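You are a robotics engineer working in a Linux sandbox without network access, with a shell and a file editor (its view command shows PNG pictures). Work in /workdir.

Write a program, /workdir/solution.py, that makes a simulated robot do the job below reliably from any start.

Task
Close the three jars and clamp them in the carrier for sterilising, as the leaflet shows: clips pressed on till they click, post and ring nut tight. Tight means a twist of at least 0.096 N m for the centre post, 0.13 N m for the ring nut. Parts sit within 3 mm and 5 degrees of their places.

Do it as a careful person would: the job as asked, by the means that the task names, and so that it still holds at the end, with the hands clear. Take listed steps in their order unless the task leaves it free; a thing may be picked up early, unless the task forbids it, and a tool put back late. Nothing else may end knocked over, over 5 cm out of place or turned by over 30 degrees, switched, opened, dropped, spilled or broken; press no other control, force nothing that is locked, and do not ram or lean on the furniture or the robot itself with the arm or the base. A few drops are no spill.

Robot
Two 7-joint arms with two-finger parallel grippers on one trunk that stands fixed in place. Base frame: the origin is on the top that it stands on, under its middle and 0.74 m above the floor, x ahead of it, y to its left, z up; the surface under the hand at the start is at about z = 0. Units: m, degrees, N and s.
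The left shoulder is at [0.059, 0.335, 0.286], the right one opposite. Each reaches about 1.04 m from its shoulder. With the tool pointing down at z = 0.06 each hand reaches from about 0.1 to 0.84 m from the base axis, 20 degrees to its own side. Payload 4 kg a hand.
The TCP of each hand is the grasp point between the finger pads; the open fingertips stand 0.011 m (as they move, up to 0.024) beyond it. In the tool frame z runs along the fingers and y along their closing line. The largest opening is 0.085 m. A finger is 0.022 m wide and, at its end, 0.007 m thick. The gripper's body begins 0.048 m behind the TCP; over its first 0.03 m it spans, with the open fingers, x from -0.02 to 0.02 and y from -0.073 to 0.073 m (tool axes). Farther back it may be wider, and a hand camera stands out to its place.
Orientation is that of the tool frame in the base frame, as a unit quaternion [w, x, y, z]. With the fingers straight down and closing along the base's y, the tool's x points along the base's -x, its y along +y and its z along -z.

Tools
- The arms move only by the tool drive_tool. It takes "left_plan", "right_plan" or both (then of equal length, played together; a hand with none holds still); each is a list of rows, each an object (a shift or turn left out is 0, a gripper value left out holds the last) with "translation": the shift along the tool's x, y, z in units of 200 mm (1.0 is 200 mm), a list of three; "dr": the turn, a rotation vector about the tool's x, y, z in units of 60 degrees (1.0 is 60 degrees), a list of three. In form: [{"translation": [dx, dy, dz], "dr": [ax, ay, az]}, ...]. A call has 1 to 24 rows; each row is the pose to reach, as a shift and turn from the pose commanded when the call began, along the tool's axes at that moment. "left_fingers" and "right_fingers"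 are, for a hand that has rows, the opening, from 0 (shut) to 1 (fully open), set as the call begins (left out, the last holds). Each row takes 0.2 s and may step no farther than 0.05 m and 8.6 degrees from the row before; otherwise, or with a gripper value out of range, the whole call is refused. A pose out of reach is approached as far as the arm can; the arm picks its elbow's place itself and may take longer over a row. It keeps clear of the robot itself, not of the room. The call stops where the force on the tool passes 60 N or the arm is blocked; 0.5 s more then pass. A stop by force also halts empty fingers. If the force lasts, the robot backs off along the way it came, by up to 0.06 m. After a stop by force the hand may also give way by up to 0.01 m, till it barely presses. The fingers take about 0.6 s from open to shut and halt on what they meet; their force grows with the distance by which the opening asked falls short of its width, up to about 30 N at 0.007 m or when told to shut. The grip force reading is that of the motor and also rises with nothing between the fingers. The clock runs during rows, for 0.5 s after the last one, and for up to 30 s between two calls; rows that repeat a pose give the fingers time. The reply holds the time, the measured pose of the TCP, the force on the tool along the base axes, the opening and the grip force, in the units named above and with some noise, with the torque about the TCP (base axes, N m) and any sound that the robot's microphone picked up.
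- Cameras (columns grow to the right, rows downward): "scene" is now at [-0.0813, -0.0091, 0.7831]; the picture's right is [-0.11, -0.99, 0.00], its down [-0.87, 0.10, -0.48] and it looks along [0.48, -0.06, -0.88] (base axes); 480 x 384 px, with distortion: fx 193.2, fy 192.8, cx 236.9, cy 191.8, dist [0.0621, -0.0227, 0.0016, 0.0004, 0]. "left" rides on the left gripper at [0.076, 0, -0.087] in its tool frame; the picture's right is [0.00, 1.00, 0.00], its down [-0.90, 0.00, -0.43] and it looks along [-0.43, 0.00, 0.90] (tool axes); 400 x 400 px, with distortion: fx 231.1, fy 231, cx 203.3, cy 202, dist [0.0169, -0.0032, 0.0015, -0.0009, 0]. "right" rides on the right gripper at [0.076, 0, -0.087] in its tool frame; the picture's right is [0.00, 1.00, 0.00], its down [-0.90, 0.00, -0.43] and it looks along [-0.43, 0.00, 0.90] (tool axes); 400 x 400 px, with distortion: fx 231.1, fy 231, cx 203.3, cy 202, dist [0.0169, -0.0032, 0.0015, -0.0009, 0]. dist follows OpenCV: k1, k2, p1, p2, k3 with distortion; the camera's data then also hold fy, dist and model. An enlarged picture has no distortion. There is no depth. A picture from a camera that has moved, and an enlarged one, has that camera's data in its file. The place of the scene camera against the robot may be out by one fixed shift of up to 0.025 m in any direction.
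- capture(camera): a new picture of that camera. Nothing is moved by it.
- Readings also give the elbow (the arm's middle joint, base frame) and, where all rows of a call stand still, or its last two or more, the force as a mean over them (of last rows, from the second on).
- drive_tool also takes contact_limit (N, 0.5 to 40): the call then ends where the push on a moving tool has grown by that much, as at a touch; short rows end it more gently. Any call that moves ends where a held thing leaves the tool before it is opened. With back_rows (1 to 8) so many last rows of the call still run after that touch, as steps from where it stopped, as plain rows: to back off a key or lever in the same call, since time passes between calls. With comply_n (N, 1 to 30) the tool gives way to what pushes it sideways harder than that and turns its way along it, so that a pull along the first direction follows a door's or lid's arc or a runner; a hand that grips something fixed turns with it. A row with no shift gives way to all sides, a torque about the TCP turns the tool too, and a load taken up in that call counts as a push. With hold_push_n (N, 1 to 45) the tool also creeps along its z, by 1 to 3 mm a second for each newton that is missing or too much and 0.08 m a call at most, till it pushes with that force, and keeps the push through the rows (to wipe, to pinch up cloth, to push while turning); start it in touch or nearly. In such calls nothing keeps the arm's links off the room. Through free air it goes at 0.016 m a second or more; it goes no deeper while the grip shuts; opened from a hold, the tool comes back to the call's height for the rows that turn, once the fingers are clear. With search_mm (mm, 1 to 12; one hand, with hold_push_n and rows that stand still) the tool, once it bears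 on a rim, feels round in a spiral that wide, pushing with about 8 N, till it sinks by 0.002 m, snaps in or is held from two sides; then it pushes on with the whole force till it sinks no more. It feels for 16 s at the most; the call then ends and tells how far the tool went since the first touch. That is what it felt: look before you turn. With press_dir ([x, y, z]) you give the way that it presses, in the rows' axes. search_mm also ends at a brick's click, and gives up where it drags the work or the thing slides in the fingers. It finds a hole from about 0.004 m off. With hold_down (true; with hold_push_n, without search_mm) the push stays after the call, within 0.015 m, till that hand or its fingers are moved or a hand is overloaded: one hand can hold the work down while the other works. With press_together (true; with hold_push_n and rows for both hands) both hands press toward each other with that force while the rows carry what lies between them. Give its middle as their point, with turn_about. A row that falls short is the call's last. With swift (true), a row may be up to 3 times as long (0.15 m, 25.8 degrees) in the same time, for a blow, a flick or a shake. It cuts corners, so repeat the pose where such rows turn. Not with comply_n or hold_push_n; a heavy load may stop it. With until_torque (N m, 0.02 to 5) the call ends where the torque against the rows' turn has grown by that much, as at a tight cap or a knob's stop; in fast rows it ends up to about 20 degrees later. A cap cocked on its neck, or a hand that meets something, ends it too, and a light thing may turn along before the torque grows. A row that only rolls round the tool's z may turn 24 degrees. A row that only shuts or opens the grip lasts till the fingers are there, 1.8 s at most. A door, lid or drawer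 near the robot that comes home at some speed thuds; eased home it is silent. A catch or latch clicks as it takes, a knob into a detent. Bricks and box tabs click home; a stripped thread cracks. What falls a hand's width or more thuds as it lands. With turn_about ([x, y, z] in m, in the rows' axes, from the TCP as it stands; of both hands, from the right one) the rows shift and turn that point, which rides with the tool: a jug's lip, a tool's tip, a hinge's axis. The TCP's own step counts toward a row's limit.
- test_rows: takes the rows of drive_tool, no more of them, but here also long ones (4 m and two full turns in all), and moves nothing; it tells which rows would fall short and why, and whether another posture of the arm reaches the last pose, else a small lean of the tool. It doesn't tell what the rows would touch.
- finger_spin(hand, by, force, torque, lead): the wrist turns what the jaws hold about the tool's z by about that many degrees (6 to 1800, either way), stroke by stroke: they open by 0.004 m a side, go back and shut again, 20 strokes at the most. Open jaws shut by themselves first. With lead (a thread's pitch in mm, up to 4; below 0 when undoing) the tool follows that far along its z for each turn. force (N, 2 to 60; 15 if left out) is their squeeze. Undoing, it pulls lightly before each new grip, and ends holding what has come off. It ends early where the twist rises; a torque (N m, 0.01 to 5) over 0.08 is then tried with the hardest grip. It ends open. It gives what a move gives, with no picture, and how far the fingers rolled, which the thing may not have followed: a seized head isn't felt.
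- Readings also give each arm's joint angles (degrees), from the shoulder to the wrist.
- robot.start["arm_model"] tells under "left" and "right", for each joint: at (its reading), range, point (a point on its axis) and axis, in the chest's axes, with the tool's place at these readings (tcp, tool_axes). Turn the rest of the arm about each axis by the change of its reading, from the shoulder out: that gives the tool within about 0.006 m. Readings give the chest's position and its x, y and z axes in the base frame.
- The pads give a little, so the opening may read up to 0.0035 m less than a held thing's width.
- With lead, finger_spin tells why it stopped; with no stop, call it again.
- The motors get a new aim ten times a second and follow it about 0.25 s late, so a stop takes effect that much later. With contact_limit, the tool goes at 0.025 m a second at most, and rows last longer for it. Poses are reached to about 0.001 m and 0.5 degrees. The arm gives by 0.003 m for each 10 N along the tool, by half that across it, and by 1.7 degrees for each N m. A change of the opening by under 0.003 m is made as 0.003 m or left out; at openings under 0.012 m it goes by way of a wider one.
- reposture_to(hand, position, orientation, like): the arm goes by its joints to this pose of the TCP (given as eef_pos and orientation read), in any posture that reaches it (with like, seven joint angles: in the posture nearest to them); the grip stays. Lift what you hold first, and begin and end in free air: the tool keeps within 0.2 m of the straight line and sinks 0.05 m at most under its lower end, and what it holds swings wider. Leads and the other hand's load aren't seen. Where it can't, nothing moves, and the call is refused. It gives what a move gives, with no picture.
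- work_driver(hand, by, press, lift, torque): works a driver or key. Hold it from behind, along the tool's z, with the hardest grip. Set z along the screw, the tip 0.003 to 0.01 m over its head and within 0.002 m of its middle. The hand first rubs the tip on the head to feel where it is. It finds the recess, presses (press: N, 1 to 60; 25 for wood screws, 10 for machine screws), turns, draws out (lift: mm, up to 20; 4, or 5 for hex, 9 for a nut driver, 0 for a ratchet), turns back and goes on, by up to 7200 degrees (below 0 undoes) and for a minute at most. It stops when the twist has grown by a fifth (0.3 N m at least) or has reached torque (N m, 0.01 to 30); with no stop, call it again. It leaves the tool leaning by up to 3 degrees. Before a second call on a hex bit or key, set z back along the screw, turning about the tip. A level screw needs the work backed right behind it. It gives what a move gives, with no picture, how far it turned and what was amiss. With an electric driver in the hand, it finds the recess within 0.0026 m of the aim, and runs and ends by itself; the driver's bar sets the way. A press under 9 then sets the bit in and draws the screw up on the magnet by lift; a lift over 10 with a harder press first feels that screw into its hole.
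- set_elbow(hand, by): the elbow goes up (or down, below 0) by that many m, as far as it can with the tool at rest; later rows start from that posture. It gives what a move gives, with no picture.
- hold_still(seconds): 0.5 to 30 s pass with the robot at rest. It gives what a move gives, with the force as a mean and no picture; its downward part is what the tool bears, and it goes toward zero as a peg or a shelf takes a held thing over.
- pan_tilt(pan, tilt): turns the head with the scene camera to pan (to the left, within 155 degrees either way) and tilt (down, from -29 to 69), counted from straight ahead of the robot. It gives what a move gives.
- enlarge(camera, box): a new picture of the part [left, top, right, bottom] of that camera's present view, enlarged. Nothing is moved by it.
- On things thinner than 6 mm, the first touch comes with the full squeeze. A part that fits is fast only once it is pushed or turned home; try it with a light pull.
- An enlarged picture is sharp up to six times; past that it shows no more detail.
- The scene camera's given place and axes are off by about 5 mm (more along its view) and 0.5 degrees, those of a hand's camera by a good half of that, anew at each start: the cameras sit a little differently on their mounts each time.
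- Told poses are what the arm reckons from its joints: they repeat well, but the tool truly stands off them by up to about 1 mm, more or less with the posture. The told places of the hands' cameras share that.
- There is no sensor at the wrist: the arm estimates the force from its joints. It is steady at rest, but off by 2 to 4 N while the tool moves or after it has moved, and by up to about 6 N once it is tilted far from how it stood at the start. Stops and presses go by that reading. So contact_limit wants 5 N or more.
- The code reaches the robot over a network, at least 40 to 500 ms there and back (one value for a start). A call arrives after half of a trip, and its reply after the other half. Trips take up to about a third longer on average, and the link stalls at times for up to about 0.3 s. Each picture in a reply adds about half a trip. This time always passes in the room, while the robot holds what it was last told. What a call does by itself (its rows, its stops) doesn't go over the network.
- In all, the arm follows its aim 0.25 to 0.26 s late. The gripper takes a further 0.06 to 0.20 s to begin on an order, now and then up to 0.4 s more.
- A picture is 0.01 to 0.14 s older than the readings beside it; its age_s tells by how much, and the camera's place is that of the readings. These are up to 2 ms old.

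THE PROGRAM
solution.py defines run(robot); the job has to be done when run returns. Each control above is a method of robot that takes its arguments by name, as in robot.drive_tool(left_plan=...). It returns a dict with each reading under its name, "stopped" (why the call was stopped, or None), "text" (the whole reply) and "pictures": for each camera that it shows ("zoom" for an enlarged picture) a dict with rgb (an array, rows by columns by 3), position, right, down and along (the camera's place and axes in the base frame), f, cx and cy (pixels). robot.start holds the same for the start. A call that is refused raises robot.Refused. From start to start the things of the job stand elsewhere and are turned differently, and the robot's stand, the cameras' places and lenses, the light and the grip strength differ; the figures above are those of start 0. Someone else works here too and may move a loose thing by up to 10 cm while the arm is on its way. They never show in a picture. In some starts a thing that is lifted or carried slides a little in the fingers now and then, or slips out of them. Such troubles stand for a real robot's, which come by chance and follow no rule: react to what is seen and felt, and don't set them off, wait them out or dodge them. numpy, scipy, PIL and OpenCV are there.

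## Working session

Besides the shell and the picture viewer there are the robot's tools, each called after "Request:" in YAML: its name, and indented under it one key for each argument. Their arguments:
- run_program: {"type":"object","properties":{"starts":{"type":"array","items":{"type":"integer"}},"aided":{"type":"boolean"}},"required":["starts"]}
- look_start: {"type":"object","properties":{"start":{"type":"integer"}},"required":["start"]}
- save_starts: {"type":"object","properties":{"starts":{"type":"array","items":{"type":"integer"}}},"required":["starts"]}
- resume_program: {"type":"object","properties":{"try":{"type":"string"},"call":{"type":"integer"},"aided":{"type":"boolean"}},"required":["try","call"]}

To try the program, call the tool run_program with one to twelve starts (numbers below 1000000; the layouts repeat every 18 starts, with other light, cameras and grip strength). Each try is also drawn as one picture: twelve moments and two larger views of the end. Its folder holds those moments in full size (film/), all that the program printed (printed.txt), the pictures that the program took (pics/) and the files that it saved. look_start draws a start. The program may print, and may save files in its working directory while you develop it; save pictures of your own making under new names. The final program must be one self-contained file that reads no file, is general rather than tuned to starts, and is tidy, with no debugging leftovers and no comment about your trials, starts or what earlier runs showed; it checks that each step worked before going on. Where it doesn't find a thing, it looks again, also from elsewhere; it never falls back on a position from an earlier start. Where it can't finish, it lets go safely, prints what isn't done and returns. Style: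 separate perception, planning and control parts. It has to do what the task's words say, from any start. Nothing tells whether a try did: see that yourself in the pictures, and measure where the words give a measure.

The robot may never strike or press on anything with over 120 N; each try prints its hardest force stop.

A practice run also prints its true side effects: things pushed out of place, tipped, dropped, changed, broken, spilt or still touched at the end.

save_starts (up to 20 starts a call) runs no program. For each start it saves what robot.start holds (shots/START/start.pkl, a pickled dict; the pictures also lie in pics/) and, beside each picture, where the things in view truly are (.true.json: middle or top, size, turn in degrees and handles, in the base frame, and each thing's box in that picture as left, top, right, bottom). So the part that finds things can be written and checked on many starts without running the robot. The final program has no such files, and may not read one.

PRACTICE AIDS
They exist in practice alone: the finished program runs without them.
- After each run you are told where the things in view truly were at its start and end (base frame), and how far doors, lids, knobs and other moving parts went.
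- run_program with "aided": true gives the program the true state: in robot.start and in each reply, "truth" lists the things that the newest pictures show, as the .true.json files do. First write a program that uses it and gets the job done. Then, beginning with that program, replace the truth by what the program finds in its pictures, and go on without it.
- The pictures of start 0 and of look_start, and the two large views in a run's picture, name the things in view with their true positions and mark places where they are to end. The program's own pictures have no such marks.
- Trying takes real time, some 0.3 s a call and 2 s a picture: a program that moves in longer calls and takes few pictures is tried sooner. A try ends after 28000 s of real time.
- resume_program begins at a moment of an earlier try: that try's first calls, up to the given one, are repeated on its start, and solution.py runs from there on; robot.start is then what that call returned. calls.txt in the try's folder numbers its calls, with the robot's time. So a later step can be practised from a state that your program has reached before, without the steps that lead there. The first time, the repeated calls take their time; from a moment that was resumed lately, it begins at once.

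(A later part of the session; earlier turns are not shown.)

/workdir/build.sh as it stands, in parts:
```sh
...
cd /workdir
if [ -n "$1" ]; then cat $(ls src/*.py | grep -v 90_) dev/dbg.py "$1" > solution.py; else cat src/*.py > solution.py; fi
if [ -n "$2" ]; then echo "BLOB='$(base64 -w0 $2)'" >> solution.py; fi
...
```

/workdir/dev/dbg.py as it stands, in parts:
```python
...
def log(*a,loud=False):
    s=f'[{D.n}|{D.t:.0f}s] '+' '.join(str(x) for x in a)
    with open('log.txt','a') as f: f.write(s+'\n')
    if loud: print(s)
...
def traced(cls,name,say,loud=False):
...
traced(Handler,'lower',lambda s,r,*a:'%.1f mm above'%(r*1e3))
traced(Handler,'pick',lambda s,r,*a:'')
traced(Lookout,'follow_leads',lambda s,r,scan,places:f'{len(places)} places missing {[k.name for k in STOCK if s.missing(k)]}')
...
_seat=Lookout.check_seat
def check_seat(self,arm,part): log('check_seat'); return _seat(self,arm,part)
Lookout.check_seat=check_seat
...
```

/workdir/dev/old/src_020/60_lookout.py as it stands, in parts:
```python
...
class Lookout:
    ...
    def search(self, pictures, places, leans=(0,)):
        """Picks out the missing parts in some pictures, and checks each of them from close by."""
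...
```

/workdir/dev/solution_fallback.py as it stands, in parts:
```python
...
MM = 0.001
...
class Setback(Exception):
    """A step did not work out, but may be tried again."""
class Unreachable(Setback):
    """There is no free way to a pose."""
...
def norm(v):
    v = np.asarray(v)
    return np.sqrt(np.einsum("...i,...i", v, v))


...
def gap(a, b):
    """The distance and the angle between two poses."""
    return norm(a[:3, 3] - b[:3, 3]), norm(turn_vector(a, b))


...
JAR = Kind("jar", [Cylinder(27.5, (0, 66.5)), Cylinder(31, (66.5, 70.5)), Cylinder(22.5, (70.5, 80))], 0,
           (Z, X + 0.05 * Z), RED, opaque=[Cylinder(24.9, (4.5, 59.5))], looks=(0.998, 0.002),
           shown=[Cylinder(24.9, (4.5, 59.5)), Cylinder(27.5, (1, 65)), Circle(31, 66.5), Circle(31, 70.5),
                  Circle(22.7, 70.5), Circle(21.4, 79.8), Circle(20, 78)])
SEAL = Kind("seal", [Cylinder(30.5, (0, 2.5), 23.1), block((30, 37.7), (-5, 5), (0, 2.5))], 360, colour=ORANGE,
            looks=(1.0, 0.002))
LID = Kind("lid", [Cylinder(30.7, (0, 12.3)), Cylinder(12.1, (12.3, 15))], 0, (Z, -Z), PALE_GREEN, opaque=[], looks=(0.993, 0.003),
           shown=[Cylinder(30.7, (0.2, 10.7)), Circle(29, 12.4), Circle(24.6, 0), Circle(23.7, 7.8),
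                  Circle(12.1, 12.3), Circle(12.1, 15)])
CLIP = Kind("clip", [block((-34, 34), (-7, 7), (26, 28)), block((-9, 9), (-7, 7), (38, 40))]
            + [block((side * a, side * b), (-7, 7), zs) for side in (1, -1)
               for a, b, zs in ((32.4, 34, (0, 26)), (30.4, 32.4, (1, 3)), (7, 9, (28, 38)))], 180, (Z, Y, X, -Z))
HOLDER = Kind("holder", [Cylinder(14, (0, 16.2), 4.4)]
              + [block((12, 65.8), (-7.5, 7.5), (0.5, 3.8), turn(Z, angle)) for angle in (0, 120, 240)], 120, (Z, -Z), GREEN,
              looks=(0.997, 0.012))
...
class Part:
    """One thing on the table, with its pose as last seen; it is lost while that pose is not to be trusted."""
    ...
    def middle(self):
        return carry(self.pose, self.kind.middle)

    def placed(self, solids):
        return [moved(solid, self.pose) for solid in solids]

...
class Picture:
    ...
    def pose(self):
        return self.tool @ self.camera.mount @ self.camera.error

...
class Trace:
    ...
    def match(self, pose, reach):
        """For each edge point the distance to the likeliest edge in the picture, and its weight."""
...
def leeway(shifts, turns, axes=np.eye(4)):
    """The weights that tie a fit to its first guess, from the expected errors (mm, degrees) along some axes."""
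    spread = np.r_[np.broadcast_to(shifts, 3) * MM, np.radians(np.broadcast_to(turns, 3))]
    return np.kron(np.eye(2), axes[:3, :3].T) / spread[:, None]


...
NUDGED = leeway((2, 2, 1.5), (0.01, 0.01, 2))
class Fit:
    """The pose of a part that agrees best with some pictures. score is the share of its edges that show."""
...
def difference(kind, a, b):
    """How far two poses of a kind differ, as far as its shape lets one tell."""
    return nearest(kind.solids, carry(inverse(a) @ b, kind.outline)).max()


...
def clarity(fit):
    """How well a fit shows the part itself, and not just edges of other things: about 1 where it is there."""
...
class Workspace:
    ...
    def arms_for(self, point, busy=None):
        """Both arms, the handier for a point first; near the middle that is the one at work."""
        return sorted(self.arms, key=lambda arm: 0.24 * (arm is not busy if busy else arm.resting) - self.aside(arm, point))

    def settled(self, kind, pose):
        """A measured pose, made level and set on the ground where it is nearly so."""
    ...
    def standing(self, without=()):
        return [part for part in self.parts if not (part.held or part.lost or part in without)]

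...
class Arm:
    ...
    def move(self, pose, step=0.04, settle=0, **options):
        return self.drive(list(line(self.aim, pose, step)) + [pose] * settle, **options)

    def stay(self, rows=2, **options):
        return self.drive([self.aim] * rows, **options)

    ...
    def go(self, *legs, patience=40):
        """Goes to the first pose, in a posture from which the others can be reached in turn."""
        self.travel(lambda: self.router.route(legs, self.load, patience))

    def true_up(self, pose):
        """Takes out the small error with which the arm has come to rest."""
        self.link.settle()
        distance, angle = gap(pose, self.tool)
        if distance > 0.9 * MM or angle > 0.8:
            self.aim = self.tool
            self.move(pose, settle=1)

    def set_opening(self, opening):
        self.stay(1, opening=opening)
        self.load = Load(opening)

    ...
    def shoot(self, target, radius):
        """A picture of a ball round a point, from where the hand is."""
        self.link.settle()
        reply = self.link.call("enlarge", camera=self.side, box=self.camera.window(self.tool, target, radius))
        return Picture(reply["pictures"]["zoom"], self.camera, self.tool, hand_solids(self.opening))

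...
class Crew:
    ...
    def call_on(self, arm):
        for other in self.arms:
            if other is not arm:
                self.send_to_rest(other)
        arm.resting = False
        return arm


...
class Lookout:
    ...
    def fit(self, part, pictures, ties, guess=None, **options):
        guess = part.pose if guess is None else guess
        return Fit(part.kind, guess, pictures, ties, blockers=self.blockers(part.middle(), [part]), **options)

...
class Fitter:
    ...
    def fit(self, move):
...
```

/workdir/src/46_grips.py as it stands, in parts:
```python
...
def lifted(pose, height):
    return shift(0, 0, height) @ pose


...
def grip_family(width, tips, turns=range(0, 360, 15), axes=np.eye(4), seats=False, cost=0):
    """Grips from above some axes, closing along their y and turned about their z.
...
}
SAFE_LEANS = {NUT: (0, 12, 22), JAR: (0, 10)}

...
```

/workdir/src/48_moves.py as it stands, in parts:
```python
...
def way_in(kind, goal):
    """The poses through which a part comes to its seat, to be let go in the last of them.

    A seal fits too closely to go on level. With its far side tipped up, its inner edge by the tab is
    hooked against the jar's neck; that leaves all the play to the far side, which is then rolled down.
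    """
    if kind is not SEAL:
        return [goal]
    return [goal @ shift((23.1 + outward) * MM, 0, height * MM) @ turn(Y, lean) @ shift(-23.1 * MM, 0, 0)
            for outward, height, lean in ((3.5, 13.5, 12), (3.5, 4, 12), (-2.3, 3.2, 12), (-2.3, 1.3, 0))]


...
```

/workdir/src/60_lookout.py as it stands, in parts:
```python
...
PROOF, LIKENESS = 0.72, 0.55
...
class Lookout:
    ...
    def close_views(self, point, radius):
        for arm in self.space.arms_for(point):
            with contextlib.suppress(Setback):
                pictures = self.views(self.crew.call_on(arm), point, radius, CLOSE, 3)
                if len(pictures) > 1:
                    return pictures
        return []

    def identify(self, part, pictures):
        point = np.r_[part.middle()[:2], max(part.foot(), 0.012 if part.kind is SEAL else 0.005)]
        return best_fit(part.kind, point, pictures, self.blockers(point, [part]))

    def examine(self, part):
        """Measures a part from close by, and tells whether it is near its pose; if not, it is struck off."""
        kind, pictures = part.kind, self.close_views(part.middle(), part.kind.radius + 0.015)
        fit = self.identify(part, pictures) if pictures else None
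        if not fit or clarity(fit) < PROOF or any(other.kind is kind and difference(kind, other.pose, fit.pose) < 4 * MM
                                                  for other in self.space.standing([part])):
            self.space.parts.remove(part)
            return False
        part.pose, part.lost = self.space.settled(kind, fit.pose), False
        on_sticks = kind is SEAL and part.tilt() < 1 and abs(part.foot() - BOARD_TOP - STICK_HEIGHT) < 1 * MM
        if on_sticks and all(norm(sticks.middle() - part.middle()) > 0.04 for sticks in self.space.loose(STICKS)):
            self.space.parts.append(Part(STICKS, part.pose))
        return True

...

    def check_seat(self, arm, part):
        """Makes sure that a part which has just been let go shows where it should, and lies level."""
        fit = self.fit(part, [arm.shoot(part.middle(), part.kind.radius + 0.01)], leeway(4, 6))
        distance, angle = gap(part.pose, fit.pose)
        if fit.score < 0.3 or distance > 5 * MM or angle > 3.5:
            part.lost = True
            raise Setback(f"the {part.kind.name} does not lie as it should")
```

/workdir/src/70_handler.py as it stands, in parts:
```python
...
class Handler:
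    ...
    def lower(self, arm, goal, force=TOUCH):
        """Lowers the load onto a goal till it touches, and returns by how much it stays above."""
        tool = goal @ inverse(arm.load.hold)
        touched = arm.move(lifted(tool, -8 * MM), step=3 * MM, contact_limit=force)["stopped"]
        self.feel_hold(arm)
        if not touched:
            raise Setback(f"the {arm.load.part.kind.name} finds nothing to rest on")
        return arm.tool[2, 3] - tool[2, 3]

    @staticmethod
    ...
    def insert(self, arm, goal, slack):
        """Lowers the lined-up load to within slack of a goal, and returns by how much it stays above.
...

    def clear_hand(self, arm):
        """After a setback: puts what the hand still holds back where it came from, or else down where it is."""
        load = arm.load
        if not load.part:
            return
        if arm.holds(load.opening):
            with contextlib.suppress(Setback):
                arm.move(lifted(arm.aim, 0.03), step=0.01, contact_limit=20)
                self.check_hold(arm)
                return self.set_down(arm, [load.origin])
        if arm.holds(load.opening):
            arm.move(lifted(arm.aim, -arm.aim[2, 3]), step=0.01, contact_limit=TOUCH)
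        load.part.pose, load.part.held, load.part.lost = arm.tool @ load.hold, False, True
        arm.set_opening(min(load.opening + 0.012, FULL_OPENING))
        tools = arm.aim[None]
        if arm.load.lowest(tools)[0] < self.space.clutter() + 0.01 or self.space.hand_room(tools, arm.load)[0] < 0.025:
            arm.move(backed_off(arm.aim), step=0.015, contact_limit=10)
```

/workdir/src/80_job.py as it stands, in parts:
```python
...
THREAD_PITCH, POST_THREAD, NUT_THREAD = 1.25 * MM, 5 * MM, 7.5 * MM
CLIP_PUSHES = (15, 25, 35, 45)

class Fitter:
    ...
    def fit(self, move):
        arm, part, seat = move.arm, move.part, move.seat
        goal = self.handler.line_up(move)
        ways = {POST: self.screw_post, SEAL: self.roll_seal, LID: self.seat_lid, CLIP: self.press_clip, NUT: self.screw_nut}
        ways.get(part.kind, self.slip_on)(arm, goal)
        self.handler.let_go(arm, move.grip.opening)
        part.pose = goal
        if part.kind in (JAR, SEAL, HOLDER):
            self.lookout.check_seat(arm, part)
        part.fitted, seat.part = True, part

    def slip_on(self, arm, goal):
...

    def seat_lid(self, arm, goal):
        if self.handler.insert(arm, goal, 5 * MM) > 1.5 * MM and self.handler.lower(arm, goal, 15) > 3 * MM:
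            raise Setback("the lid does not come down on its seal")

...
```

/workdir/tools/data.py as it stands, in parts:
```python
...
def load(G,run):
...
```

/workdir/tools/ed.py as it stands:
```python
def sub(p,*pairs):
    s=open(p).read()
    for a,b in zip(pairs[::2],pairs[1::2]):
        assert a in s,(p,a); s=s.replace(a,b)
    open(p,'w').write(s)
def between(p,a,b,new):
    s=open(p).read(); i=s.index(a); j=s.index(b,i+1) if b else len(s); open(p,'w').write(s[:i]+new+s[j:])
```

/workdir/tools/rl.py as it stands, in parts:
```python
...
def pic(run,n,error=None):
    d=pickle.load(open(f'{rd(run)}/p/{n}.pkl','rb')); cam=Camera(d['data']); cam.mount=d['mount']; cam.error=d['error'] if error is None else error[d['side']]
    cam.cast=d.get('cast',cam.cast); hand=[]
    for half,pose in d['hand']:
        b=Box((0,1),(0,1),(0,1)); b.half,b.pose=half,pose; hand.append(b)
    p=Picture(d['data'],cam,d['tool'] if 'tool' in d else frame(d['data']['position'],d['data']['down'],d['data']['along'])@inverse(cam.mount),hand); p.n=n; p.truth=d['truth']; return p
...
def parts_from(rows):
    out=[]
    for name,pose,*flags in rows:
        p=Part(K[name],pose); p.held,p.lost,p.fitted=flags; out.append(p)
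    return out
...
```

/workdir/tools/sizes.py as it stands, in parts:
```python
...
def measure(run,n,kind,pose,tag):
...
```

```bash
cd /workdir && cat > tools/sightcheck.py <<'EOF'
from rl import *
import re
def truth(p,name,near):
    c=[t for t in p.truth if t['name'].split()[-1]==name]
    return min(c,key=lambda t:norm(np.array(t['centre'])[:2]-near[:2])) if c else None
E={}
for r in sys.argv[1:]:
    run='023_start'+r
    fs=sorted(glob.glob(f'/workdir/runs/{run}/p/fit*_jar.pkl'),key=lambda f:int(re.search(r'fit(\d+)_',f).group(1)))
    for f in fs:
        if 'held' in f: continue
        d=pickle.load(open(f,'rb')); parts=parts_from(d['parts']); held=[p for p in parts if p.held]
        if not held or held[0].kind not in (LID,CLIP): continue
        p=pic(run,d['pics'][0]); jt=truth(p,'jar',d['guess'][:3,3]); st=truth(p,'seal',d['guess'][:3,3])
        if not jt or not st: continue
        c=np.array(jt['centre'])
        seal=min((q for q in parts if q.kind is SEAL),key=lambda q:norm(q.pose[:2,3]-c[:2]))
        def blockers(without): return [s for q in parts if not q.lost and q not in without for s in q.placed(q.kind.opaque)]
        out=[]
        jar=Part(JAR,d['guess'])
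        for off in ((0,0),(1,0.5),(-1,1)):
            g=seal.pose.copy(); g[:2,3]=c[:2]+np.array(off)*MM; g[2,3]=0.0892
            fs_=Fit(SEAL,g,[p],NUDGED,blockers=blockers([seal])+jar.placed(JAR.opaque))
            g=d['guess'].copy(); g[:2,3]=c[:2]+np.array(off)*MM
            fj=Fit(JAR,g,[p],NUDGED,blockers=blockers([]))
            out.append(((fs_.pose[:2,3]-c[:2])*1e3,(fj.pose[:2,3]-c[:2])*1e3,fs_,fj))
        e0=(d['pose'][:2,3]-c[:2])*1e3
        print(r,d['pics'][0],held[0].kind.name,'sealz %.1f t%.0f'%(st['centre'][2]*1e3,st.get('tilt',0)),'run',e0,'| seal',out[1][0],'%.2f/%d dz%.1f'%(out[1][2].score,out[1][2].support,(out[1][2].pose[2,3]-0.0892)*1e3),'| jar',out[1][1],'%.2f'%out[1][3].score)
        if st['centre'][2]<0.092: E.setdefault(held[0].kind.name,[]).append([norm(e0),np.mean([norm(o[0]) for o in out]),np.mean([norm(o[1]) for o in out])])
for k,v in E.items(): print(k,len(v),np.round(np.mean(v,0),2).tolist(),np.round(np.max(v,0),2).tolist())
EOF
cd tools && export OMP_NUM_THREADS=1 && python3 sightcheck.py 1 2 3 4 5 6 8 10 2>&1 | tail -60
```

```text
1 636 lid sealz 95.0 t7 run [1.3 1.4] | seal [0.2 1.8] 0.47/279 dz1.7 | jar [0.5 0. ] 0.56
1 683 lid sealz 91.0 t0 run [-0.  -0.2] | seal [0.5 0.4] 0.70/279 dz2.3 | jar [-0.  -0.1] 0.63
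1 713 lid sealz 93.0 t0 run [-0.3  0.3] | seal [0.2 0.6] 0.65/278 dz3.7 | jar [-0.2  0.3] 0.59
1 739 lid sealz 94.0 t3 run [ 0.4 -0.8] | seal [ 0.8 -0.6] 0.48/277 dz1.4 | jar [ 0.3 -0.7] 0.56
1 818 clip sealz 91.0 t0 run [-0.2 -0.3] | seal [ 1.  -0.2] 0.56/260 dz1.3 | jar [-0.1 -0.3] 0.65
1 913 clip sealz 91.0 t0 run [-0.2  0.4] | seal [0.3 0.6] 0.69/242 dz1.6 | jar [-0.1  0.3] 0.63
1 1077 clip sealz 91.0 t0 run [ 0.2 -0.4] | seal [-0.1 -0.1] 0.71/262 dz1.2 | jar [ 0.2 -0.3] 0.63
2 488 lid sealz 93.0 t0 run [0.2 0.5] | seal [ 0.  -0.1] 0.66/279 dz4.2 | jar [-0.   0.1] 0.55
2 514 lid sealz 92.0 t0 run [-0.5 -0.5] | seal [-0.4 -0.8] 0.60/279 dz2.9 | jar [0. 1.] 0.40
2 540 lid sealz 95.0 t3 run [0.2 0.1] | seal [-0.1 -0.5] 0.38/278 dz1.6 | jar [0.3 0.1] 0.57
2 606 clip sealz 91.0 t0 run [-0.4 -1.1] | seal [-0.4 -1. ] 0.68/260 dz0.9 | jar [ 0.4 -0. ] 0.44
2 730 clip sealz 91.0 t0 run [-1.1 -0.8] | seal [-1.  -0.8] 0.69/238 dz0.8 | jar [0.8 0.1] 0.44
2 856 clip sealz 92.0 t1 run [-1.5 -0.2] | seal [-0.7  0. ] 0.68/259 dz1.7 | jar [-0.2 -0. ] 0.46
3 608 lid sealz 94.0 t2 run [0.9 1.7] | seal [-0.6 -0.5] 0.32/278 dz-1.8 | jar [-0.7  0.2] 0.49
3 635 lid sealz 92.0 t1 run [-0.8  0. ] | seal [ 0.1 -0.1] 0.69/281 dz2.3 | jar [-0.7  0. ] 0.69
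3 661 lid sealz 92.0 t1 run [ 3.2 -2.1] | seal [-0.4  0.5] 0.80/280 dz2.7 | jar [-0.6  0.3] 0.57
3 702 lid sealz 91.0 t0 run [ 0.3 -0.1] | seal [-1.   0.4] 0.72/280 dz1.4 | jar [-0.9  0.9] 0.55
3 877 clip sealz 93.0 t4 run [-0.9 -0.3] | seal [ 0.2 -0.1] 0.50/262 dz-2.3 | jar [-0.1 -0.3] 0.56
3 922 clip sealz 93.0 t4 run [-0.7 -1.5] | seal [-0.4 -1.8] 0.66/259 dz1.8 | jar [-0.5 -1.4] 0.60
3 1031 clip sealz 91.0 t0 run [-1.2  0.7] | seal [-1.   0.7] 0.69/240 dz0.8 | jar [-0.4  0.7] 0.60
3 1138 clip sealz 91.0 t0 run [1.7 0.3] | seal [1.3 0.4] 0.61/257 dz-0.3 | jar [1.9 0.4] 0.55
4 658 lid sealz 94.0 t2 run [ 0.6 -0.1] | seal [ 0.5 -0.6] 0.57/279 dz3.9 | jar [ 0.3 -0.1] 0.54
4 685 lid sealz 93.0 t0 run [ 0.5 -0.1] | seal [ 1.  -0.5] 0.70/202 dz2.8 | jar [ 0.8 -0.1] 0.51
4 711 lid sealz 92.0 t2 run [-0.4 -1.1] | seal [-0.8 -0.3] 0.60/278 dz1.9 | jar [-0.1 -1.2] 0.53
4 771 clip sealz 91.0 t0 run [ 0.3 -0.7] | seal [ 0.7 -1.1] 0.67/275 dz1.4 | jar [ 0.2 -0.5] 0.59
4 883 clip sealz 91.0 t0 run [ 0.4 -0.8] | seal [ 0.8 -1. ] 0.67/243 dz0.5 | jar [ 0.6 -0.7] 0.61
4 988 clip sealz 91.0 t0 run [0.2 0. ] | seal [0.1 0.8] 0.67/260 dz1.6 | jar [0.2 0. ] 0.64
5 546 lid sealz 94.0 t2 run [0.5 0.2] | seal [1.  0.1] 0.57/280 dz4.0 | jar [0.6 0.2] 0.57
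5 574 lid sealz 92.0 t0 run [ 1.7 -0.2] | seal [ 2.  -0.3] 0.66/238 dz2.8 | jar [ 1.8 -0.2] 0.59
5 599 lid sealz 92.0 t1 run [ 1.4 -0.4] | seal [ 0.6 -0.2] 0.66/278 dz0.5 | jar [ 1.3 -0.4] 0.60
5 669 clip sealz 91.0 t0 run [0.2 0.6] | seal [1.4 0.3] 0.59/268 dz-0.8 | jar [0.3 0.7] 0.60
5 771 clip sealz 91.0 t0 run [-0.1  0.5] | seal [-0.4  0.6] 0.76/271 dz1.0 | jar [-0.1  0.5] 0.62
5 886 clip sealz 91.0 t0 run [1.2 0.6] | seal [0.6 1. ] 0.66/257 dz1.1 | jar [0.5 0.7] 0.58
6 594 lid sealz 93.0 t0 run [1.6 0.4] | seal [2.1 0.1] 0.64/278 dz3.5 | jar [1.7 0.4] 0.55
6 622 lid sealz 94.0 t3 run [ 0.8 -0.7] | seal [ 0.7 -0.1] 0.63/278 dz3.0 | jar [ 0.9 -0.7] 0.56
6 648 lid sealz 92.0 t0 run [ 1.1 -0.4] | seal [ 1.2 -1.1] 0.71/279 dz2.5 | jar [ 1.1 -0.4] 0.53
6 720 clip sealz 91.0 t0 run [1.4 0.5] | seal [1.9 0.5] 0.70/267 dz1.4 | jar [1.4 0.5] 0.57
6 816 clip sealz 91.0 t0 run [1.  0.3] | seal [1.5 0.2] 0.69/241 dz1.0 | jar [1.  0.4] 0.57
6 909 clip sealz 91.0 t0 run [ 0.6 -0.2] | seal [ 0.1 -0.1] 0.73/259 dz1.2 | jar [ 0.6 -0.2] 0.67
8 584 lid sealz 95.0 t4 run [0.7 0.2] | seal [ 0.6 -0.2] 0.47/280 dz3.6 | jar [0.7 0.2] 0.52
8 614 lid sealz 93.0 t2 run [ 0.  -0.3] | seal [ 0.5 -0.5] 0.64/279 dz2.0 | jar [ 0.8 -0.2] 0.50
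8 641 lid sealz 92.0 t0 run [ 1.2 -1.1] | seal [ 0.9 -0.9] 0.71/279 dz1.8 | jar [ 1.  -0.8] 0.51
8 805 clip sealz 91.0 t0 run [ 1.1 -0.6] | seal [ 1.1 -0.9] 0.66/275 dz1.0 | jar [ 1.  -0.5] 0.52
8 917 clip sealz 91.0 t0 run [-0.2  0.6] | seal [0.1 0.9] 0.68/269 dz0.3 | jar [-0.1  0.6] 0.56
8 990 clip sealz 91.0 t0 run [1.2 0.1] | seal [0.9 0.1] 0.64/266 dz0.7 | jar [1.2 0.2] 0.53
10 465 lid sealz 94.0 t1 run [ 0.1 -1. ] | seal [ 0.5 -1.1] 0.65/279 dz4.2 | jar [ 0.2 -1. ] 0.57
10 496 lid sealz 92.0 t1 run [-0.5 -0.4] | seal [-0.2 -0.7] 0.68/279 dz1.7 | jar [-0.3 -0.6] 0.60
10 532 lid sealz 92.0 t0 run [ 0.4 -0.4] | seal [ 0.3 -0.6] 0.77/269 dz2.5 | jar [ 0.4 -0.4] 0.75
10 602 clip sealz 91.0 t0 run [-0.2 -0.1] | seal [1.4 0.3] 0.54/259 dz-0.4 | jar [-0.2 -0. ] 0.62
10 676 clip sealz 91.0 t0 run [-0.3 -0.6] | seal [-0.  -0.8] 0.73/237 dz1.6 | jar [-0.1 -0.6] 0.62
10 738 clip sealz 91.0 t0 run [-0.4 -0.7] | seal [ 0.3 -0.8] 0.67/259 dz1.0 | jar [ 0.1 -0.6] 0.63
lid 2 [0.27, 0.88, 0.84] [0.36, 1.14, 1.49]
clip 22 [0.88, 0.98, 0.77] [1.77, 1.91, 1.66]
```

```bash
cd /workdir && cat > tools/final.py <<'EOF'
"""Errors of the finished assembly, from the truth that a development run saw last."""
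import sys,pickle,glob,numpy as np
def wrap(a,p): return (a+p/2)%p-p/2
for run in sys.argv[1:]:
    ns=sorted(int(f.split('/')[-1][:-4]) for f in glob.glob(f'/workdir/runs/{run}/p/[0-9]*.pkl'))
    T=pickle.load(open(f'/workdir/runs/{run}/p/{ns[-1]}.pkl','rb'))['truth']
    by=lambda n:[t for t in T if n in t['name'].split()[-1]]
    base=[t for t in T if 'base' in t['name']][0]; c=np.array(base['centre'][:2])*1e3; y=wrap(base['yaw']-30,60)
    print(run,'base',c.round(1),'yaw',base['yaw'],'dy %.1f'%y)
    for n,p,o in (('seal',120,30),('clip',180,90),('holder',120,30)):
        print('  ',n,[round(wrap(t['yaw']-o-y,p),1) for t in by(n)],end='')
    print('  jar',[round(float(np.hypot(*(np.array(t['centre'][:2])*1e3-c)))-57,1) for t in by('jar')])
EOF
python3 tools/final.py 023_start{1,2,3,4,5,6,8,10}; python3 - <<'EOF'
import pickle,glob
ns=sorted(int(f.split('/')[-1][:-4]) for f in glob.glob('/workdir/runs/023_start5/p/[0-9]*.pkl'))
T=pickle.load(open(f'/workdir/runs/023_start5/p/{ns[-1]}.pkl','rb'))['truth']
for t in T[:30]: print(t['name'],t['centre'],t.get('yaw'),t.get('tilt'))
EOF
```

```text
023_start1 base [406. -54.] yaw -90.0 dy 0.0
   seal [0.0, -1.0, 0.0]   clip [-1.0, 0.0, 0.0]   holder [0.0]  jar [-0.6, -1.0, -0.6]
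023_start2 base [405. -54.] yaw -90.0 dy 0.0
   seal [1.0, -1.0, -2.0]   clip [0.0, 0.0, 0.0]   holder [0.0]  jar [-1.9, -1.0, -1.4]
023_start3 base [ 406. -106.] yaw -90.0 dy 0.0
   seal [0.0, 0.0, 0.0]   clip [-1.0, -1.0, -1.0]   holder [0.0]  jar [-0.6, -2.0, -0.1]
023_start4 base [355. -55.] yaw -90.0 dy 0.0
   seal [3.0, -1.0, -1.0]   clip [0.0, 0.0, 0.0]   holder [1.0]  jar [0.3, -2.0, -0.9]
023_start5 base [355. -55.] yaw -90.0 dy 0.0
   seal [0.0, -2.0, -3.0]   clip [0.0, -1.0, -1.0]   holder [0.0]  jar [-0.1, -3.0, -0.4]
023_start6 base [406. -56.] yaw -90.0 dy 0.0
   seal [0.0, -2.0, -1.0]   clip [-1.0, -1.0, 0.0]   holder [1.0]  jar [-1.4, -0.1, -2.0]
023_start8 base [404. -55.] yaw -90.0 dy 0.0
   seal [0.0, 0.0, 0.0]   clip [0.0, -1.0, 0.0]   holder [0.0]  jar [-2.0, -0.9, -1.4]
023_start10 base [404. -55.] yaw -90.0 dy 0.0
   seal [-1.0, 0.0, -1.0]   clip [0.0, 0.0, 0.0]   holder [2.0]  jar [-1.4, -2.0, -0.9]
little coulis jar [0.384, -0.104, 0.059] -16.0 0
rubber seal [0.386, -0.108, 0.091] 30.0 0
glass lid [0.385, -0.104, 0.1] -133.0 0
little coulis jar [0.301, -0.056, 0.059] -136.0 0
rubber seal [0.297, -0.056, 0.091] -92.0 0
glass lid [0.301, -0.056, 0.1] -85.0 0
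little coulis jar [0.385, -0.007, 0.059] 25.0 0
rubber seal [0.387, -0.004, 0.091] 147.0 0
glass lid [0.385, -0.007, 0.1] -9.0 0
three-armed holder [0.361, -0.045, 0.131] 150.0 0
spring clip [0.384, -0.104, 0.102] -90.0 0
spring clip [0.385, -0.007, 0.102] 89.0 0
spring clip [0.301, -0.056, 0.102] 89.0 0
centre post [0.355, -0.055, 0.087] -105.0 0
ring nut [0.355, -0.055, 0.166] -82.0 0
carrier base [0.355, -0.055, 0.025] -90.0 0
```

```bash
cd /workdir && ls shots/0 shots/0/pics start0 start0/pics; python3 - <<'EOF'
import json,glob
f=glob.glob('/workdir/shots/0/pics/*scene*.true.json')[0]
d=json.load(open(f))
L=d if isinstance(d,list) else d.get('things',d)
print(type(d), len(L))
for t in L:
    if any(k in t['name'] for k in ('base','jar','seal')): print(json.dumps(t)[:420])
EOF
for r in 1 2 3 4 5 6 8 10; do python3 - $r <<'EOF'
import sys,pickle,glob,numpy as np,re
run='023_start'+sys.argv[1]
ns=sorted(int(f.split('/')[-1][:-4]) for f in glob.glob(f'/workdir/runs/{run}/p/[0-9]*.pkl'))
done=[int(re.match(r'\[(\d+)',l).group(1)) for l in open(f'/workdir/runs/{run}/log.txt') if ' DONE ' in l]
out=[]
for k in (3,6,9,12):
    n=max(m for m in ns if m<=done[k]); T=pickle.load(open(f'/workdir/runs/{run}/p/{n}.pkl','rb'))['truth']
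    base=[t for t in T if 'base' in t['name']]
    c=np.array(base[0]['centre'][:2])*1e3
    out.append([round(float(np.hypot(*(np.array(t['centre'][:2])*1e3-c)))-57,1) for t in T if t['name'].endswith('jar')])
print(run,out)
EOF
done
```

```text
shots/0:
pics
start.pkl

shots/0/pics:
000_left.json
000_left.png
000_left.true.json
000_right.json
000_right.png
000_right.true.json
000_scene.json
000_scene.png
000_scene.true.json

start0:
pics

start0/pics:
000_left.json
000_left.png
000_right.json
000_right.png
000_scene.json
000_scene.png
<class 'dict'> 16
{"name": "little coulis jar", "centre": [0.247, 0.106, 0.05], "size": [0.062, 0.062, 0.08], "yaw": 169.0, "tilt": 0, "foot_top_z": [0.01, 0.09], "box": [189, 198, 206, 218]}
{"name": "rubber seal", "centre": [0.269, 0.235, 0.019], "size": [0.061, 0.068, 0.002], "yaw": -90.0, "tilt": 0, "foot_top_z": [0.018, 0.021], "box": [160, 202, 176, 217]}
{"name": "little coulis jar", "centre": [0.371, 0.096, 0.05], "size": [0.062, 0.062, 0.08], "yaw": -8.0, "tilt": 0, "foot_top_z": [0.01, 0.09], "box": [191, 173, 208, 191]}
{"name": "rubber seal", "centre": [0.365, 0.235, 0.019], "size": [0.061, 0.068, 0.002], "yaw": -90.0, "tilt": 0, "foot_top_z": [0.018, 0.021], "box": [162, 183, 177, 197]}
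{"name": "little coulis jar", "centre": [0.47, 0.152, 0.05], "size": [0.062, 0.062, 0.08], "yaw": -179.0, "tilt": 0, "foot_top_z": [0.01, 0.09], "box": [179, 155, 195, 174]}
{"name": "rubber seal", "centre": [0.461, 0.235, 0.019], "size": [0.061, 0.068, 0.002], "yaw": -90.0, "tilt": 0, "foot_top_z": [0.018, 0.021], "box": [163, 166, 177, 178]}
{"name": "jar carrier leaflet", "centre": [0.629, -0.204, 0.133], "size": [0.42, 0.193, 0.265], "yaw": -90.0, "tilt": 0, "foot_top_z": [0.0, 0.265], "box": [211, 79, 311, 158]}
023_start1 [[-0.1, 0.0, -0.1], [-1.4, -2.0, -1.9], [-1.4, -2.0, -0.1], [0.8, -2.0, -0.1]]
023_start2 [[-0.1, 0.0, -0.1], [-1.4, -2.0, -2.3], [-0.9, -2.0, -1.4], [-2.3, -3.0, -0.4]]
023_start3 [[0.3, -1.0, -0.6], [-1.9, -2.0, -1.4], [-0.6, -2.0, -0.1], [0.3, -2.0, -0.9]]
023_start4 [[-0.1, 0.0, -0.1], [-2.3, -2.0, -2.3], [-2.8, -2.0, -1.4], [-0.6, -2.0, -0.1]]
023_start5 [[0.3, -1.0, -0.1], [-1.4, -2.0, -1.8], [-1.4, -2.0, -0.9], [-0.1, -3.0, -0.1]]
023_start6 [[-0.6, -0.1, -1.0], [-1.4, -2.3, -2.0], [-2.3, -2.3, -2.0], [-0.1, -0.9, -2.0]]
023_start8 [[-1.0, -0.9, -0.6], [-2.0, -2.3, -1.9], [-2.0, -1.4, -1.9], [-2.0, -0.9, -2.3]]
023_start10 [[-0.1, 0.0, -0.6], [-2.3, -2.0, -1.4], [-2.3, -2.0, -1.4], [-2.3, -2.0, -0.1]]
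```

```bash
cd /workdir && cat src/34_search.py
```

```text
# ======================================================================================
# Perception: searching pictures for a part
# ======================================================================================

PATCH = 0.08


def ball_directions(count):
    height = ticks(-1, 1, 2 / count)
    angle = np.pi * (3 - np.sqrt(5)) * np.arange(count)
    return np.c_[np.sqrt(1 - height ** 2)[:, None] * np.c_[np.cos(angle), np.sin(angle)], height]


def thinned(items, count):
    return items[np.linspace(0, len(items) - 1, count).astype(int)]


def stretches(features, count):
    """Weights (count, n) that average over groups of like rows, the groups being grown from far-apart seeds."""
    seeds = [features[norm(features - features.mean(0)).argmax()]]
    while len(seeds) < count:
        seeds.append(features[norm(features[:, None] - np.array(seeds)).min(1).argmax()])
    for _ in range(4):
        weights = np.exp(-(norm(features - np.array(seeds)[:, None]) / 0.3) ** 2) + 1e-12
        weights /= weights.sum(0)
        weights /= weights.sum(1, keepdims=True)
        seeds = weights @ features
    return weights


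class Template:
    """For each side from which a kind may be seen, a sample of the edges that show, sorted into stretches."""

    SIDES = ball_directions(150)
    STRETCHES = 7

    def __init__(self, kind):
        eyes = kind.middle + 0.3 * self.SIDES[:, None]
        points, tangents = outline(kind.edges, np.eye(4), eyes)
        shows = norm(np.cross(tangents, unit(points - eyes))) > 0.6
        shows[shows] = ~hidden(points[shows], np.broadcast_to(eyes, points.shape)[shows], kind.opaque)
        self.kind, self.weights = kind, []
        self.samples = np.array([thinned(np.flatnonzero(row), 64) for row in shows])
        for side, seen, sample in zip(self.SIDES, points, self.samples):
            flat = frame(kind.middle, Z, side)[:3, :2]
            doubled = 2 * np.arctan2(*(tangents[sample] @ flat).T)
            features = np.c_[seen[sample] @ flat / kind.radius, 0.4 * np.cos(doubled), 0.4 * np.sin(doubled)]
            self.weights.append(stretches(features, self.STRETCHES))
        self.weights = np.array(self.weights)
        inner = grid(*(ticks(low, high, 2.5 * MM) for low, high in kind.extents))
        self.core = thinned(inner[nearest(kind.opaque or kind.solids, inner) < -0.7 * MM], 23) if kind.colour else None

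    def project(self, poses, picture):
        """For each pose the edge points that show, the directions of their normals, and the stretches' weights."""
        eye = picture.pose[:3, 3]
        sides = (np.einsum("nji,nj->ni", poses[:, :3, :3], eye - carry(poses, self.kind.middle)) @ self.SIDES.T).argmax(1)
        points, tangents = outline(self.kind.edges[self.samples[sides]], poses, eye)
        along = picture.project(points + MM * tangents) - picture.project(points)
        normals = np.round(np.arctan2(along[..., 0], -along[..., 1]) / np.pi * EDGE_DIRECTIONS)
        return points, normals.astype(np.int32) % EDGE_DIRECTIONS, self.weights[sides]


@functools.cache
def template(kind):
    return Template(kind)


def weighted_samples(picture, maps, points, layers, weights, shifts):
    """Sums (poses, sums, shifts) over what some layers of maps hold where shifted points show in a picture."""
    maps[:, [0, -1]] = maps[:, :, [0, -1]] = 0
    points, moves = np.float32(carry(inverse(picture.pose), points))[..., None], np.float32(shifts @ picture.pose[:3, :3]).T
    sums, (_, height, width) = [], maps.shape
    for batch in np.array_split(np.arange(len(points)), len(points) * len(shifts) // 2000 + 1):
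        scale = np.float32(picture.f) / np.maximum(points[batch, :, 2] + moves[2], 0.01)
        column, row = (np.clip((points[batch, :, k] + moves[k]) * scale + np.float32(picture.centre[k] + 0.5),
                               0, size - 1).astype(np.int32) for k, size in enumerate((width, height)))
        sums.append(np.float32(weights[batch]) @ maps.take((layers[batch, :, None] * height + row) * width + column))
    return np.concatenate(sums)


class Scan:
    """Rates many poses of a part at once, by its colour and by the edges within a tolerance of its outline."""

    def __init__(self, pictures, tolerance):
        self.edges, self.colours = {}, {}
        for picture in pictures:
            distance = (picture.pose[2, 3] - 0.02) / max(-picture.pose[2, 2], 0.5)
            self.edges[picture] = picture.edge_maps(max(1, round(tolerance * picture.f / distance)))

    def blank(self, part):
        """Disregards what the pictures show within the outline of a part."""
        for solid, (picture, maps) in itertools.product(part.placed(part.kind.solids), self.edges.items()):
            points = solid.surface(0.01)
            if (carry(inverse(picture.pose), points)[:, 2] > 0.02).all():
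                covered = np.zeros(maps.shape[1:], np.uint8)
                cv2.fillConvexPoly(covered, cv2.convexHull(picture.project(points).astype(np.int32)), 1)
                maps[:, cv2.dilate(covered, np.ones((7, 7))) > 0] = 0

    def edge_share(self, kind, poses, shifts, picture):
        """How much of the outline shows; a stretch that is missing altogether counts heavily."""
        shares = weighted_samples(picture, self.edges[picture], *template(kind).project(poses, picture), shifts)
        return np.exp(np.log(np.maximum(shares, 0) + 0.03).mean(1)) - 0.03

    def colour_share(self, kind, poses, shifts, picture):
        if (picture, kind.colour) not in self.colours:
            self.colours[picture, kind.colour] = picture.colour_map(*kind.colour)[None]
        points = carry(poses, template(kind).core)
        layers = np.zeros(points.shape[:2], np.int32)
        return weighted_samples(picture, self.colours[picture, kind.colour], points, layers,
                                layers[:, None] + 1 / layers.shape[1], shifts)[:, 0]

    def rate(self, kind, poses, shifts):
        """The rating of each pose, moved by each shift."""
        total, views = np.zeros((len(poses), len(shifts))), np.zeros(len(shifts))
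        middles = carry(poses, kind.middle).mean(0) + shifts
        around = middles + 0.8 * kind.radius * np.array([X, Y, -X, -Y])[:, None]
        for picture in self.edges:
            weight = picture.inside(picture.project(around)).mean(0) ** 3
            in_view = weight > 0.1
            if in_view.any():
                rating = self.edge_share(kind, poses, shifts[in_view], picture)
                if kind.colour:
                    rating += 0.3 * self.colour_share(kind, poses, shifts[in_view], picture)
                total[:, in_view] += weight[in_view] * rating
                views += weight * in_view
        return total / np.maximum(views, 0.4)


@functools.cache
def attitudes(kind, leans=(0,)):
    """Poses of a kind in all its rests and turns, with its middle above the origin and its foot at z = 0."""
    poses = []
    for rest in kind.rests:
        level = inverse(frame(np.zeros(3), np.cross(rest, X + 0.1 * Y), rest)) @ shift(-kind.middle)
        span = norm(np.cross(kind.hull - kind.middle, rest)).max()
        for yaw in ticks(0, kind.period if abs(rest[2]) == 1 else 360, np.degrees(7 * MM / span)):
            poses += [turn(heading(yaw + way), lean) @ turn(Z, yaw) @ level
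                      for lean in leans for way in range(0, 360, 45 if lean else 360)]
    poses = np.array(poses)
    poses[:, 2, 3] -= carry(poses, kind.hull)[..., 2].min(1)
    return poses


def difference(kind, a, b):
    """How far two poses of a kind differ, as far as its shape lets one tell."""
    return nearest(kind.solids, carry(inverse(a) @ b, kind.outline)).max()


def peaks(kind, scan, poses, shifts, count, apart):
    """The best rated of some poses and shifts, none of them like a better one."""
    ratings = scan.rate(kind, poses, shifts)
    found = []
    for index in np.argsort(-ratings.max(1))[:30 * count]:
        pose = shift(shifts[ratings[index].argmax()]) @ poses[index]
        if len(found) < count and all(difference(kind, pose, other) > apart for other in found):
            found.append(pose)
    return found


def polished(kind, scan, pose):
    """Climbs from a pose to a better rated one nearby; gives the rating and that pose."""
    for step in (2.5 * MM, 1.5 * MM, 1.0 * MM):
        middle, moves = carry(pose, kind.middle), grid(*[(-1, 0, 1)] * 3)
        poses = np.tile(np.eye(4), (len(moves), 1, 1))
        poses[:, :3, :3] = Rotation.from_rotvec(1.5 * step / kind.radius * moves).as_matrix()
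        poses = shift(middle) @ poses @ shift(-middle) @ pose
        ratings = scan.rate(kind, poses, step * moves)
        best = np.unravel_index(ratings.argmax(), ratings.shape)
        pose = shift(step * moves[best[1]]) @ poses[best[0]]
    return ratings.max(), pose


def guesses(kind, point, pictures, spread=0.014):
    """Likely poses of a kind that rests in any attitude near a point: (rating, pose), the best first."""
    across = ticks(-spread, spread, 3.5 * MM)
    rough = peaks(kind, Scan(pictures, 2.2 * MM), shift(point) @ attitudes(kind, (0, 13, 26)),
                  grid(across, across, (-5 * MM, 0, 5 * MM)), 12, 3 * MM)
    scan = Scan(pictures, 1.0 * MM)
    return sorted((polished(kind, scan, pose) for pose in rough), key=lambda guess: -guess[0])


def clarity(fit):
    """How well a fit shows the part itself, and not just edges of other things: about 1 where it is there."""
    scan, here = Scan([trace.picture for trace in fit.traces], 0.6 * MM), (fit.kind, fit.pose[None], np.zeros((1, 3)))
    if not scan.edges:
        return 0.0
    share = np.mean([scan.edge_share(*here, picture) for picture in scan.edges])
    colour = np.mean([scan.colour_share(*here, picture) for picture in scan.edges]) if fit.kind.colour else 1
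    return np.sqrt(fit.score * max(share, 0)) * min(1, colour / 0.3) / {JAR: 0.27, LID: 0.4}.get(fit.kind, 0.5)


def best_fit(kind, point, pictures, blockers=()):
    """The best fit of a kind that rests in any attitude near a point."""
    return max((Fit(kind, pose, pictures, reaches=Fit.REACHES[1:], blockers=blockers)
                for _, pose in guesses(kind, point, pictures)[:3]), key=lambda fit: fit.score)


def sightings(kind, scan, places, leans=(0,)):
    """Where in the square patches round some places a kind may lie: (rating, pose), the best first."""
    across = ticks(-PATCH / 2, PATCH / 2, 3.4 * MM)
    shifts, poses, found = grid(across, across, (0,)), attitudes(kind, leans), []
    for place in places:
        ratings = scan.rate(kind, shift(place) @ poses, shifts)
        best = ratings.max(0).reshape(len(across), -1)
        for index in np.flatnonzero((best == ndimage.maximum_filter(best, 7)) & (best > 0.1)):
            found.append((best.flat[index], shift(place + shifts[index]) @ poses[ratings[:, index].argmax()]))
    return sorted(found, key=lambda sighting: -sighting[0])
```

```bash
cd /workdir && python3 - <<'EOF'
import sys; sys.path.insert(0,'tools')
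from ed import *
sub('src/48_moves.py',
'''    hooked against the jar's neck; that leaves all the play to the far side, which is then rolled down.
''','''    hooked against the jar's neck; that leaves all the play to the far side, which is then rolled down.
    Last, it draws the jar back to the middle of its ring.
''',
'''((3.5, 13.5, 12), (3.5, 4, 12), (-2.3, 3.2, 12), (-2.3, 1.3, 0))]''',
'''((3.5, 13.5, 12), (3.5, 4, 12), (-2.3, 3.2, 12), (-2.3, 1.3, 0), (0.3, 1.3, 0))]''')
sub('src/46_grips.py',
'''SAFE_LEANS =''','''SEAL_PRESSES = [grip_family(52, [(0, 0, 2.5)], (side * 45, side * 225)) for side in (1, -1)]
SAFE_LEANS =''')
sub('src/70_handler.py',
'''    def clear_hand(self, arm):''','''    def press(self, part, grips, force):
        """Bears on a part with the fingertips, held as in one of some grips, and returns by how much they stay above."""
        for arm in self.space.arms_for(part.middle()):
            for grip in sorted(grips, key=lambda grip: gap(arm.aim, part.pose @ grip.pose)[1]):
                tool = part.pose @ grip.pose
                with contextlib.suppress(Unreachable):
                    self.crew.call_on(arm).set_opening(grip.width)
                    arm.go(above := lifted(tool, 0.013), tool)
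                    arm.true_up(above)
                    arm.stay(7, hold_push_n=force)
                    height = arm.tool[2, 3] - tool[2, 3]
                    arm.move(above, step=0.008)
                    return height
        raise Unreachable(f"no hand gets over the {part.kind.name}")

    def clear_hand(self, arm):''',
'''        if not touched:
            raise Setback(f"the {arm.load.part.kind.name} finds nothing to rest on")
        return arm.tool[2, 3] - tool[2, 3]
''','''        height = arm.tool[2, 3] - tool[2, 3]
        if not touched and height < -4 * MM:
            raise Setback(f"the {arm.load.part.kind.name} finds nothing to rest on")
        return height
''')
sub('src/80_job.py',
'''        part.pose = goal
        if part.kind in (JAR, SEAL, HOLDER):
            self.lookout.check_seat(arm, part)
        part.fitted, seat.part = True, part
''','''        part.pose, part.fitted = goal, True
        try:
            if part.kind is SEAL:
                self.press_seal(part)
            if part.kind in (JAR, SEAL, HOLDER):
                self.lookout.check_seat(part)
        except Setback:
            part.fitted, part.lost = False, True
            raise
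        seat.part = part
''',
'''    def seat_lid(self''','''    def press_seal(self, seal):
        """A seal clings to the neck and stays askew, so the fingertips press it down twice, crosswise."""
        if not any(max(self.handler.press(seal, grips, push) for grips in SEAL_PRESSES) < 2 * MM for push in SEAL_PUSHES):
            raise Setback("the seal does not go down")

    def seat_lid(self''',
'''CLIP_PUSHES = (15, 25, 35, 45)''','''SEAL_PUSHES, CLIP_PUSHES = (15, 30), (15, 25, 35, 45)''')
between('src/60_lookout.py','    def check_seat(self',None,'''    def check_seat(self, part):
        """Makes sure that a part which has just been let go lies as it should; in doubt, it is looked at from all sides."""
        arm = next(arm for arm in self.crew.arms if not arm.resting)
        fit = self.fit(part, [arm.shoot(part.middle(), part.kind.radius + 0.01)], leeway(4, 6))
        distance, angle = gap(part.pose, fit.pose)
        if fit.score < 0.3 or distance > 5 * MM or angle > 3.5:
            pose = self.measure(part)
            if pose is None or difference(part.kind, part.pose, pose) > 4 * MM:
                raise Setback(f"the {part.kind.name} does not lie as it should")


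''')
between('src/60_lookout.py','    def examine(self','        on_sticks =','''    def measure(self, part):
        """A part's pose as it shows from close by, or None if it does not show near where it was."""
        pictures = self.close_views(part.middle(), part.kind.radius + 0.015)
        fit = self.identify(part, pictures) if pictures else None
        return fit.pose if fit and clarity(fit) >= PROOF else None

    def examine(self, part):
        """Measures a part anew, and tells whether it is there; if not, it is struck off."""
        kind, pose = part.kind, self.measure(part)
        if pose is None or any(other.kind is kind and difference(kind, other.pose, pose) < 4 * MM
                               for other in self.space.standing([part])):
            self.space.parts.remove(part)
            return False
        part.pose, part.lost = self.space.settled(kind, pose), False
''')
sub('dev/dbg.py',
"def check_seat(self,arm,part): log('check_seat'); return _seat(self,arm,part)","def check_seat(self,part): log('check_seat'); return _seat(self,part)",
"traced(Handler,'pick',","traced(Handler,'press',lambda s,r,*a:'%.1f mm above'%(r*1e3))\ntraced(Handler,'pick',")
EOF
grep -n "DONE jar" runs/023_start{1,7,3,5}/log.txt | cut -c1-80; ls runs/023_start1/state* runs/023_start7/state* | tr '\n' ' '; cat dev/exp_nut.py | head -30; tail -5 runs/023_start1/calls.txt | cut -c1-150
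```

```text
runs/023_start1/log.txt:262:[306|583s] DONE jar (433.5,-5.5,18.7|y-30.2 t0.0) TR
runs/023_start1/log.txt:290:[331|611s] DONE jar (348.8,-54.6,18.7|y-29.9 t0.0) T
runs/023_start1/log.txt:318:[356|641s] DONE jar (433.9,-104.1,18.7|y89.5 t0.0) T
runs/023_start7/log.txt:361:[412|741s] DONE jar (385.5,-6.0,18.7|y-30.6 t0.0) TR
runs/023_start7/log.txt:389:[437|769s] DONE jar (299.7,-54.9,18.7|y-30.8 t0.0) T
runs/023_start7/log.txt:417:[462|798s] DONE jar (386.1,-103.3,18.7|y30.1 t0.0) T
runs/023_start3/log.txt:395:[445|928s] DONE jar (433.5,-56.0,18.7|y-29.9 t0.0) T
runs/023_start3/log.txt:424:[471|957s] DONE jar (348.7,-104.1,18.7|y-44.3 t0.0) 
runs/023_start3/log.txt:463:[505|999s] DONE jar (434.4,-155.7,18.7|y89.4 t0.0) T
runs/023_start5/log.txt:271:[313|654s] DONE jar (384.7,-5.9,18.7|y-44.5 t0.0) TR
runs/023_start5/log.txt:304:[343|697s] DONE jar (298.8,-55.7,18.7|y-45.3 t0.0) T
runs/023_start5/log.txt:332:[368|730s] DONE jar (384.2,-105.5,18.7|y59.9 t0.0) T
runs/023_start1/state1089.pkl runs/023_start1/state1114.pkl runs/023_start1/state1266.pkl runs/023_start1/state250.pkl runs/023_start1/state279.pkl runs/023_start1/state306.pkl runs/023_start1/state331.pkl runs/023_start1/state356.pkl runs/023_start1/state417.pkl runs/023_start1/state443.pkl runs/023_start1/state617.pkl runs/023_start1/state693.pkl runs/023_start1/state722.pkl runs/023_start1/state749.pkl runs/023_start1/state828.pkl runs/023_start1/state924.pkl runs/023_start7/state348.pkl runs/023_start7/state380.pkl runs/023_start7/state412.pkl runs/023_start7/state437.pkl runs/023_start7/state462.pkl def true_yaws(job):
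    job.link.call('capture',camera='scene')
    return {t['name'].split()[-1]:(t['yaw'],round(t['centre'][0]*1e3),round(t['centre'][1]*1e3),round(t['centre'][2]*1e3)) for t in D.truth if t['name'].split()[-1] in('nut','post','holder','base')}
def mz(arm,n=6):
    L=[]
    for _ in range(n): arm.link.call('hold_still',seconds=0.5); L.append(arm.reading('moment')[2])
    return '%.2f+-%.2f'%(np.mean(L),np.std(L))
def screw_post(self,arm,goal):
    global POST_TORQUE
    POST_TORQUE={4:0.15,11:0.2,9:0.25,14:0.3}[WHO]
    _screw_post(self,arm,goal); log('post',POST_TORQUE,true_yaws(D.job),loud=True)
    if WHO==4:
        for tq in (0.15,0.2,0.25,0.3,0.4,0.5,0.7,1.0):
            r=arm.spin(40,THREAD_PITCH,torque=tq); log('ladder',tq,r,true_yaws(D.job),loud=True)
            if not r[1]: break
        raise Enough()
_screw_post=Fitter.screw_post; Fitter.screw_post=screw_post
def regrip(arm,axis,need=105):
    if arm.kinematics.roll_room(arm.posture,1)<need:
        arm.stay(1,opening=0.05); arm.wind(axis,-180,7.5)
    else: arm.stay(1,opening=0.016)
    assert arm.close_on(arm.load.opening)
def stroke(arm,axis,angle,step,tq):
    regrip(arm,axis,angle+15); before=arm.tool
    st=arm.wind(axis,angle,step,THREAD_PITCH,until_torque=tq)['stopped']
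    a=Rotation.from_matrix(before[:3,:3].T@arm.tool[:3,:3]).as_rotvec(degrees=True)[2]%360
    return (a if a<300 else a-360),bool(st)
def screw_nut(self,arm,goal):
    self.start_thread(arm,goal); axis=arm.load.part.pose[:3,3]; turned=0; L=[]
    while turned<1950:
1263 2062.4 s drive_tool
1264 2063.5 s hold_still
1265 2063.6 s enlarge
1266 2064.8 s hold_still
1267 2067.7 s drive_tool
```

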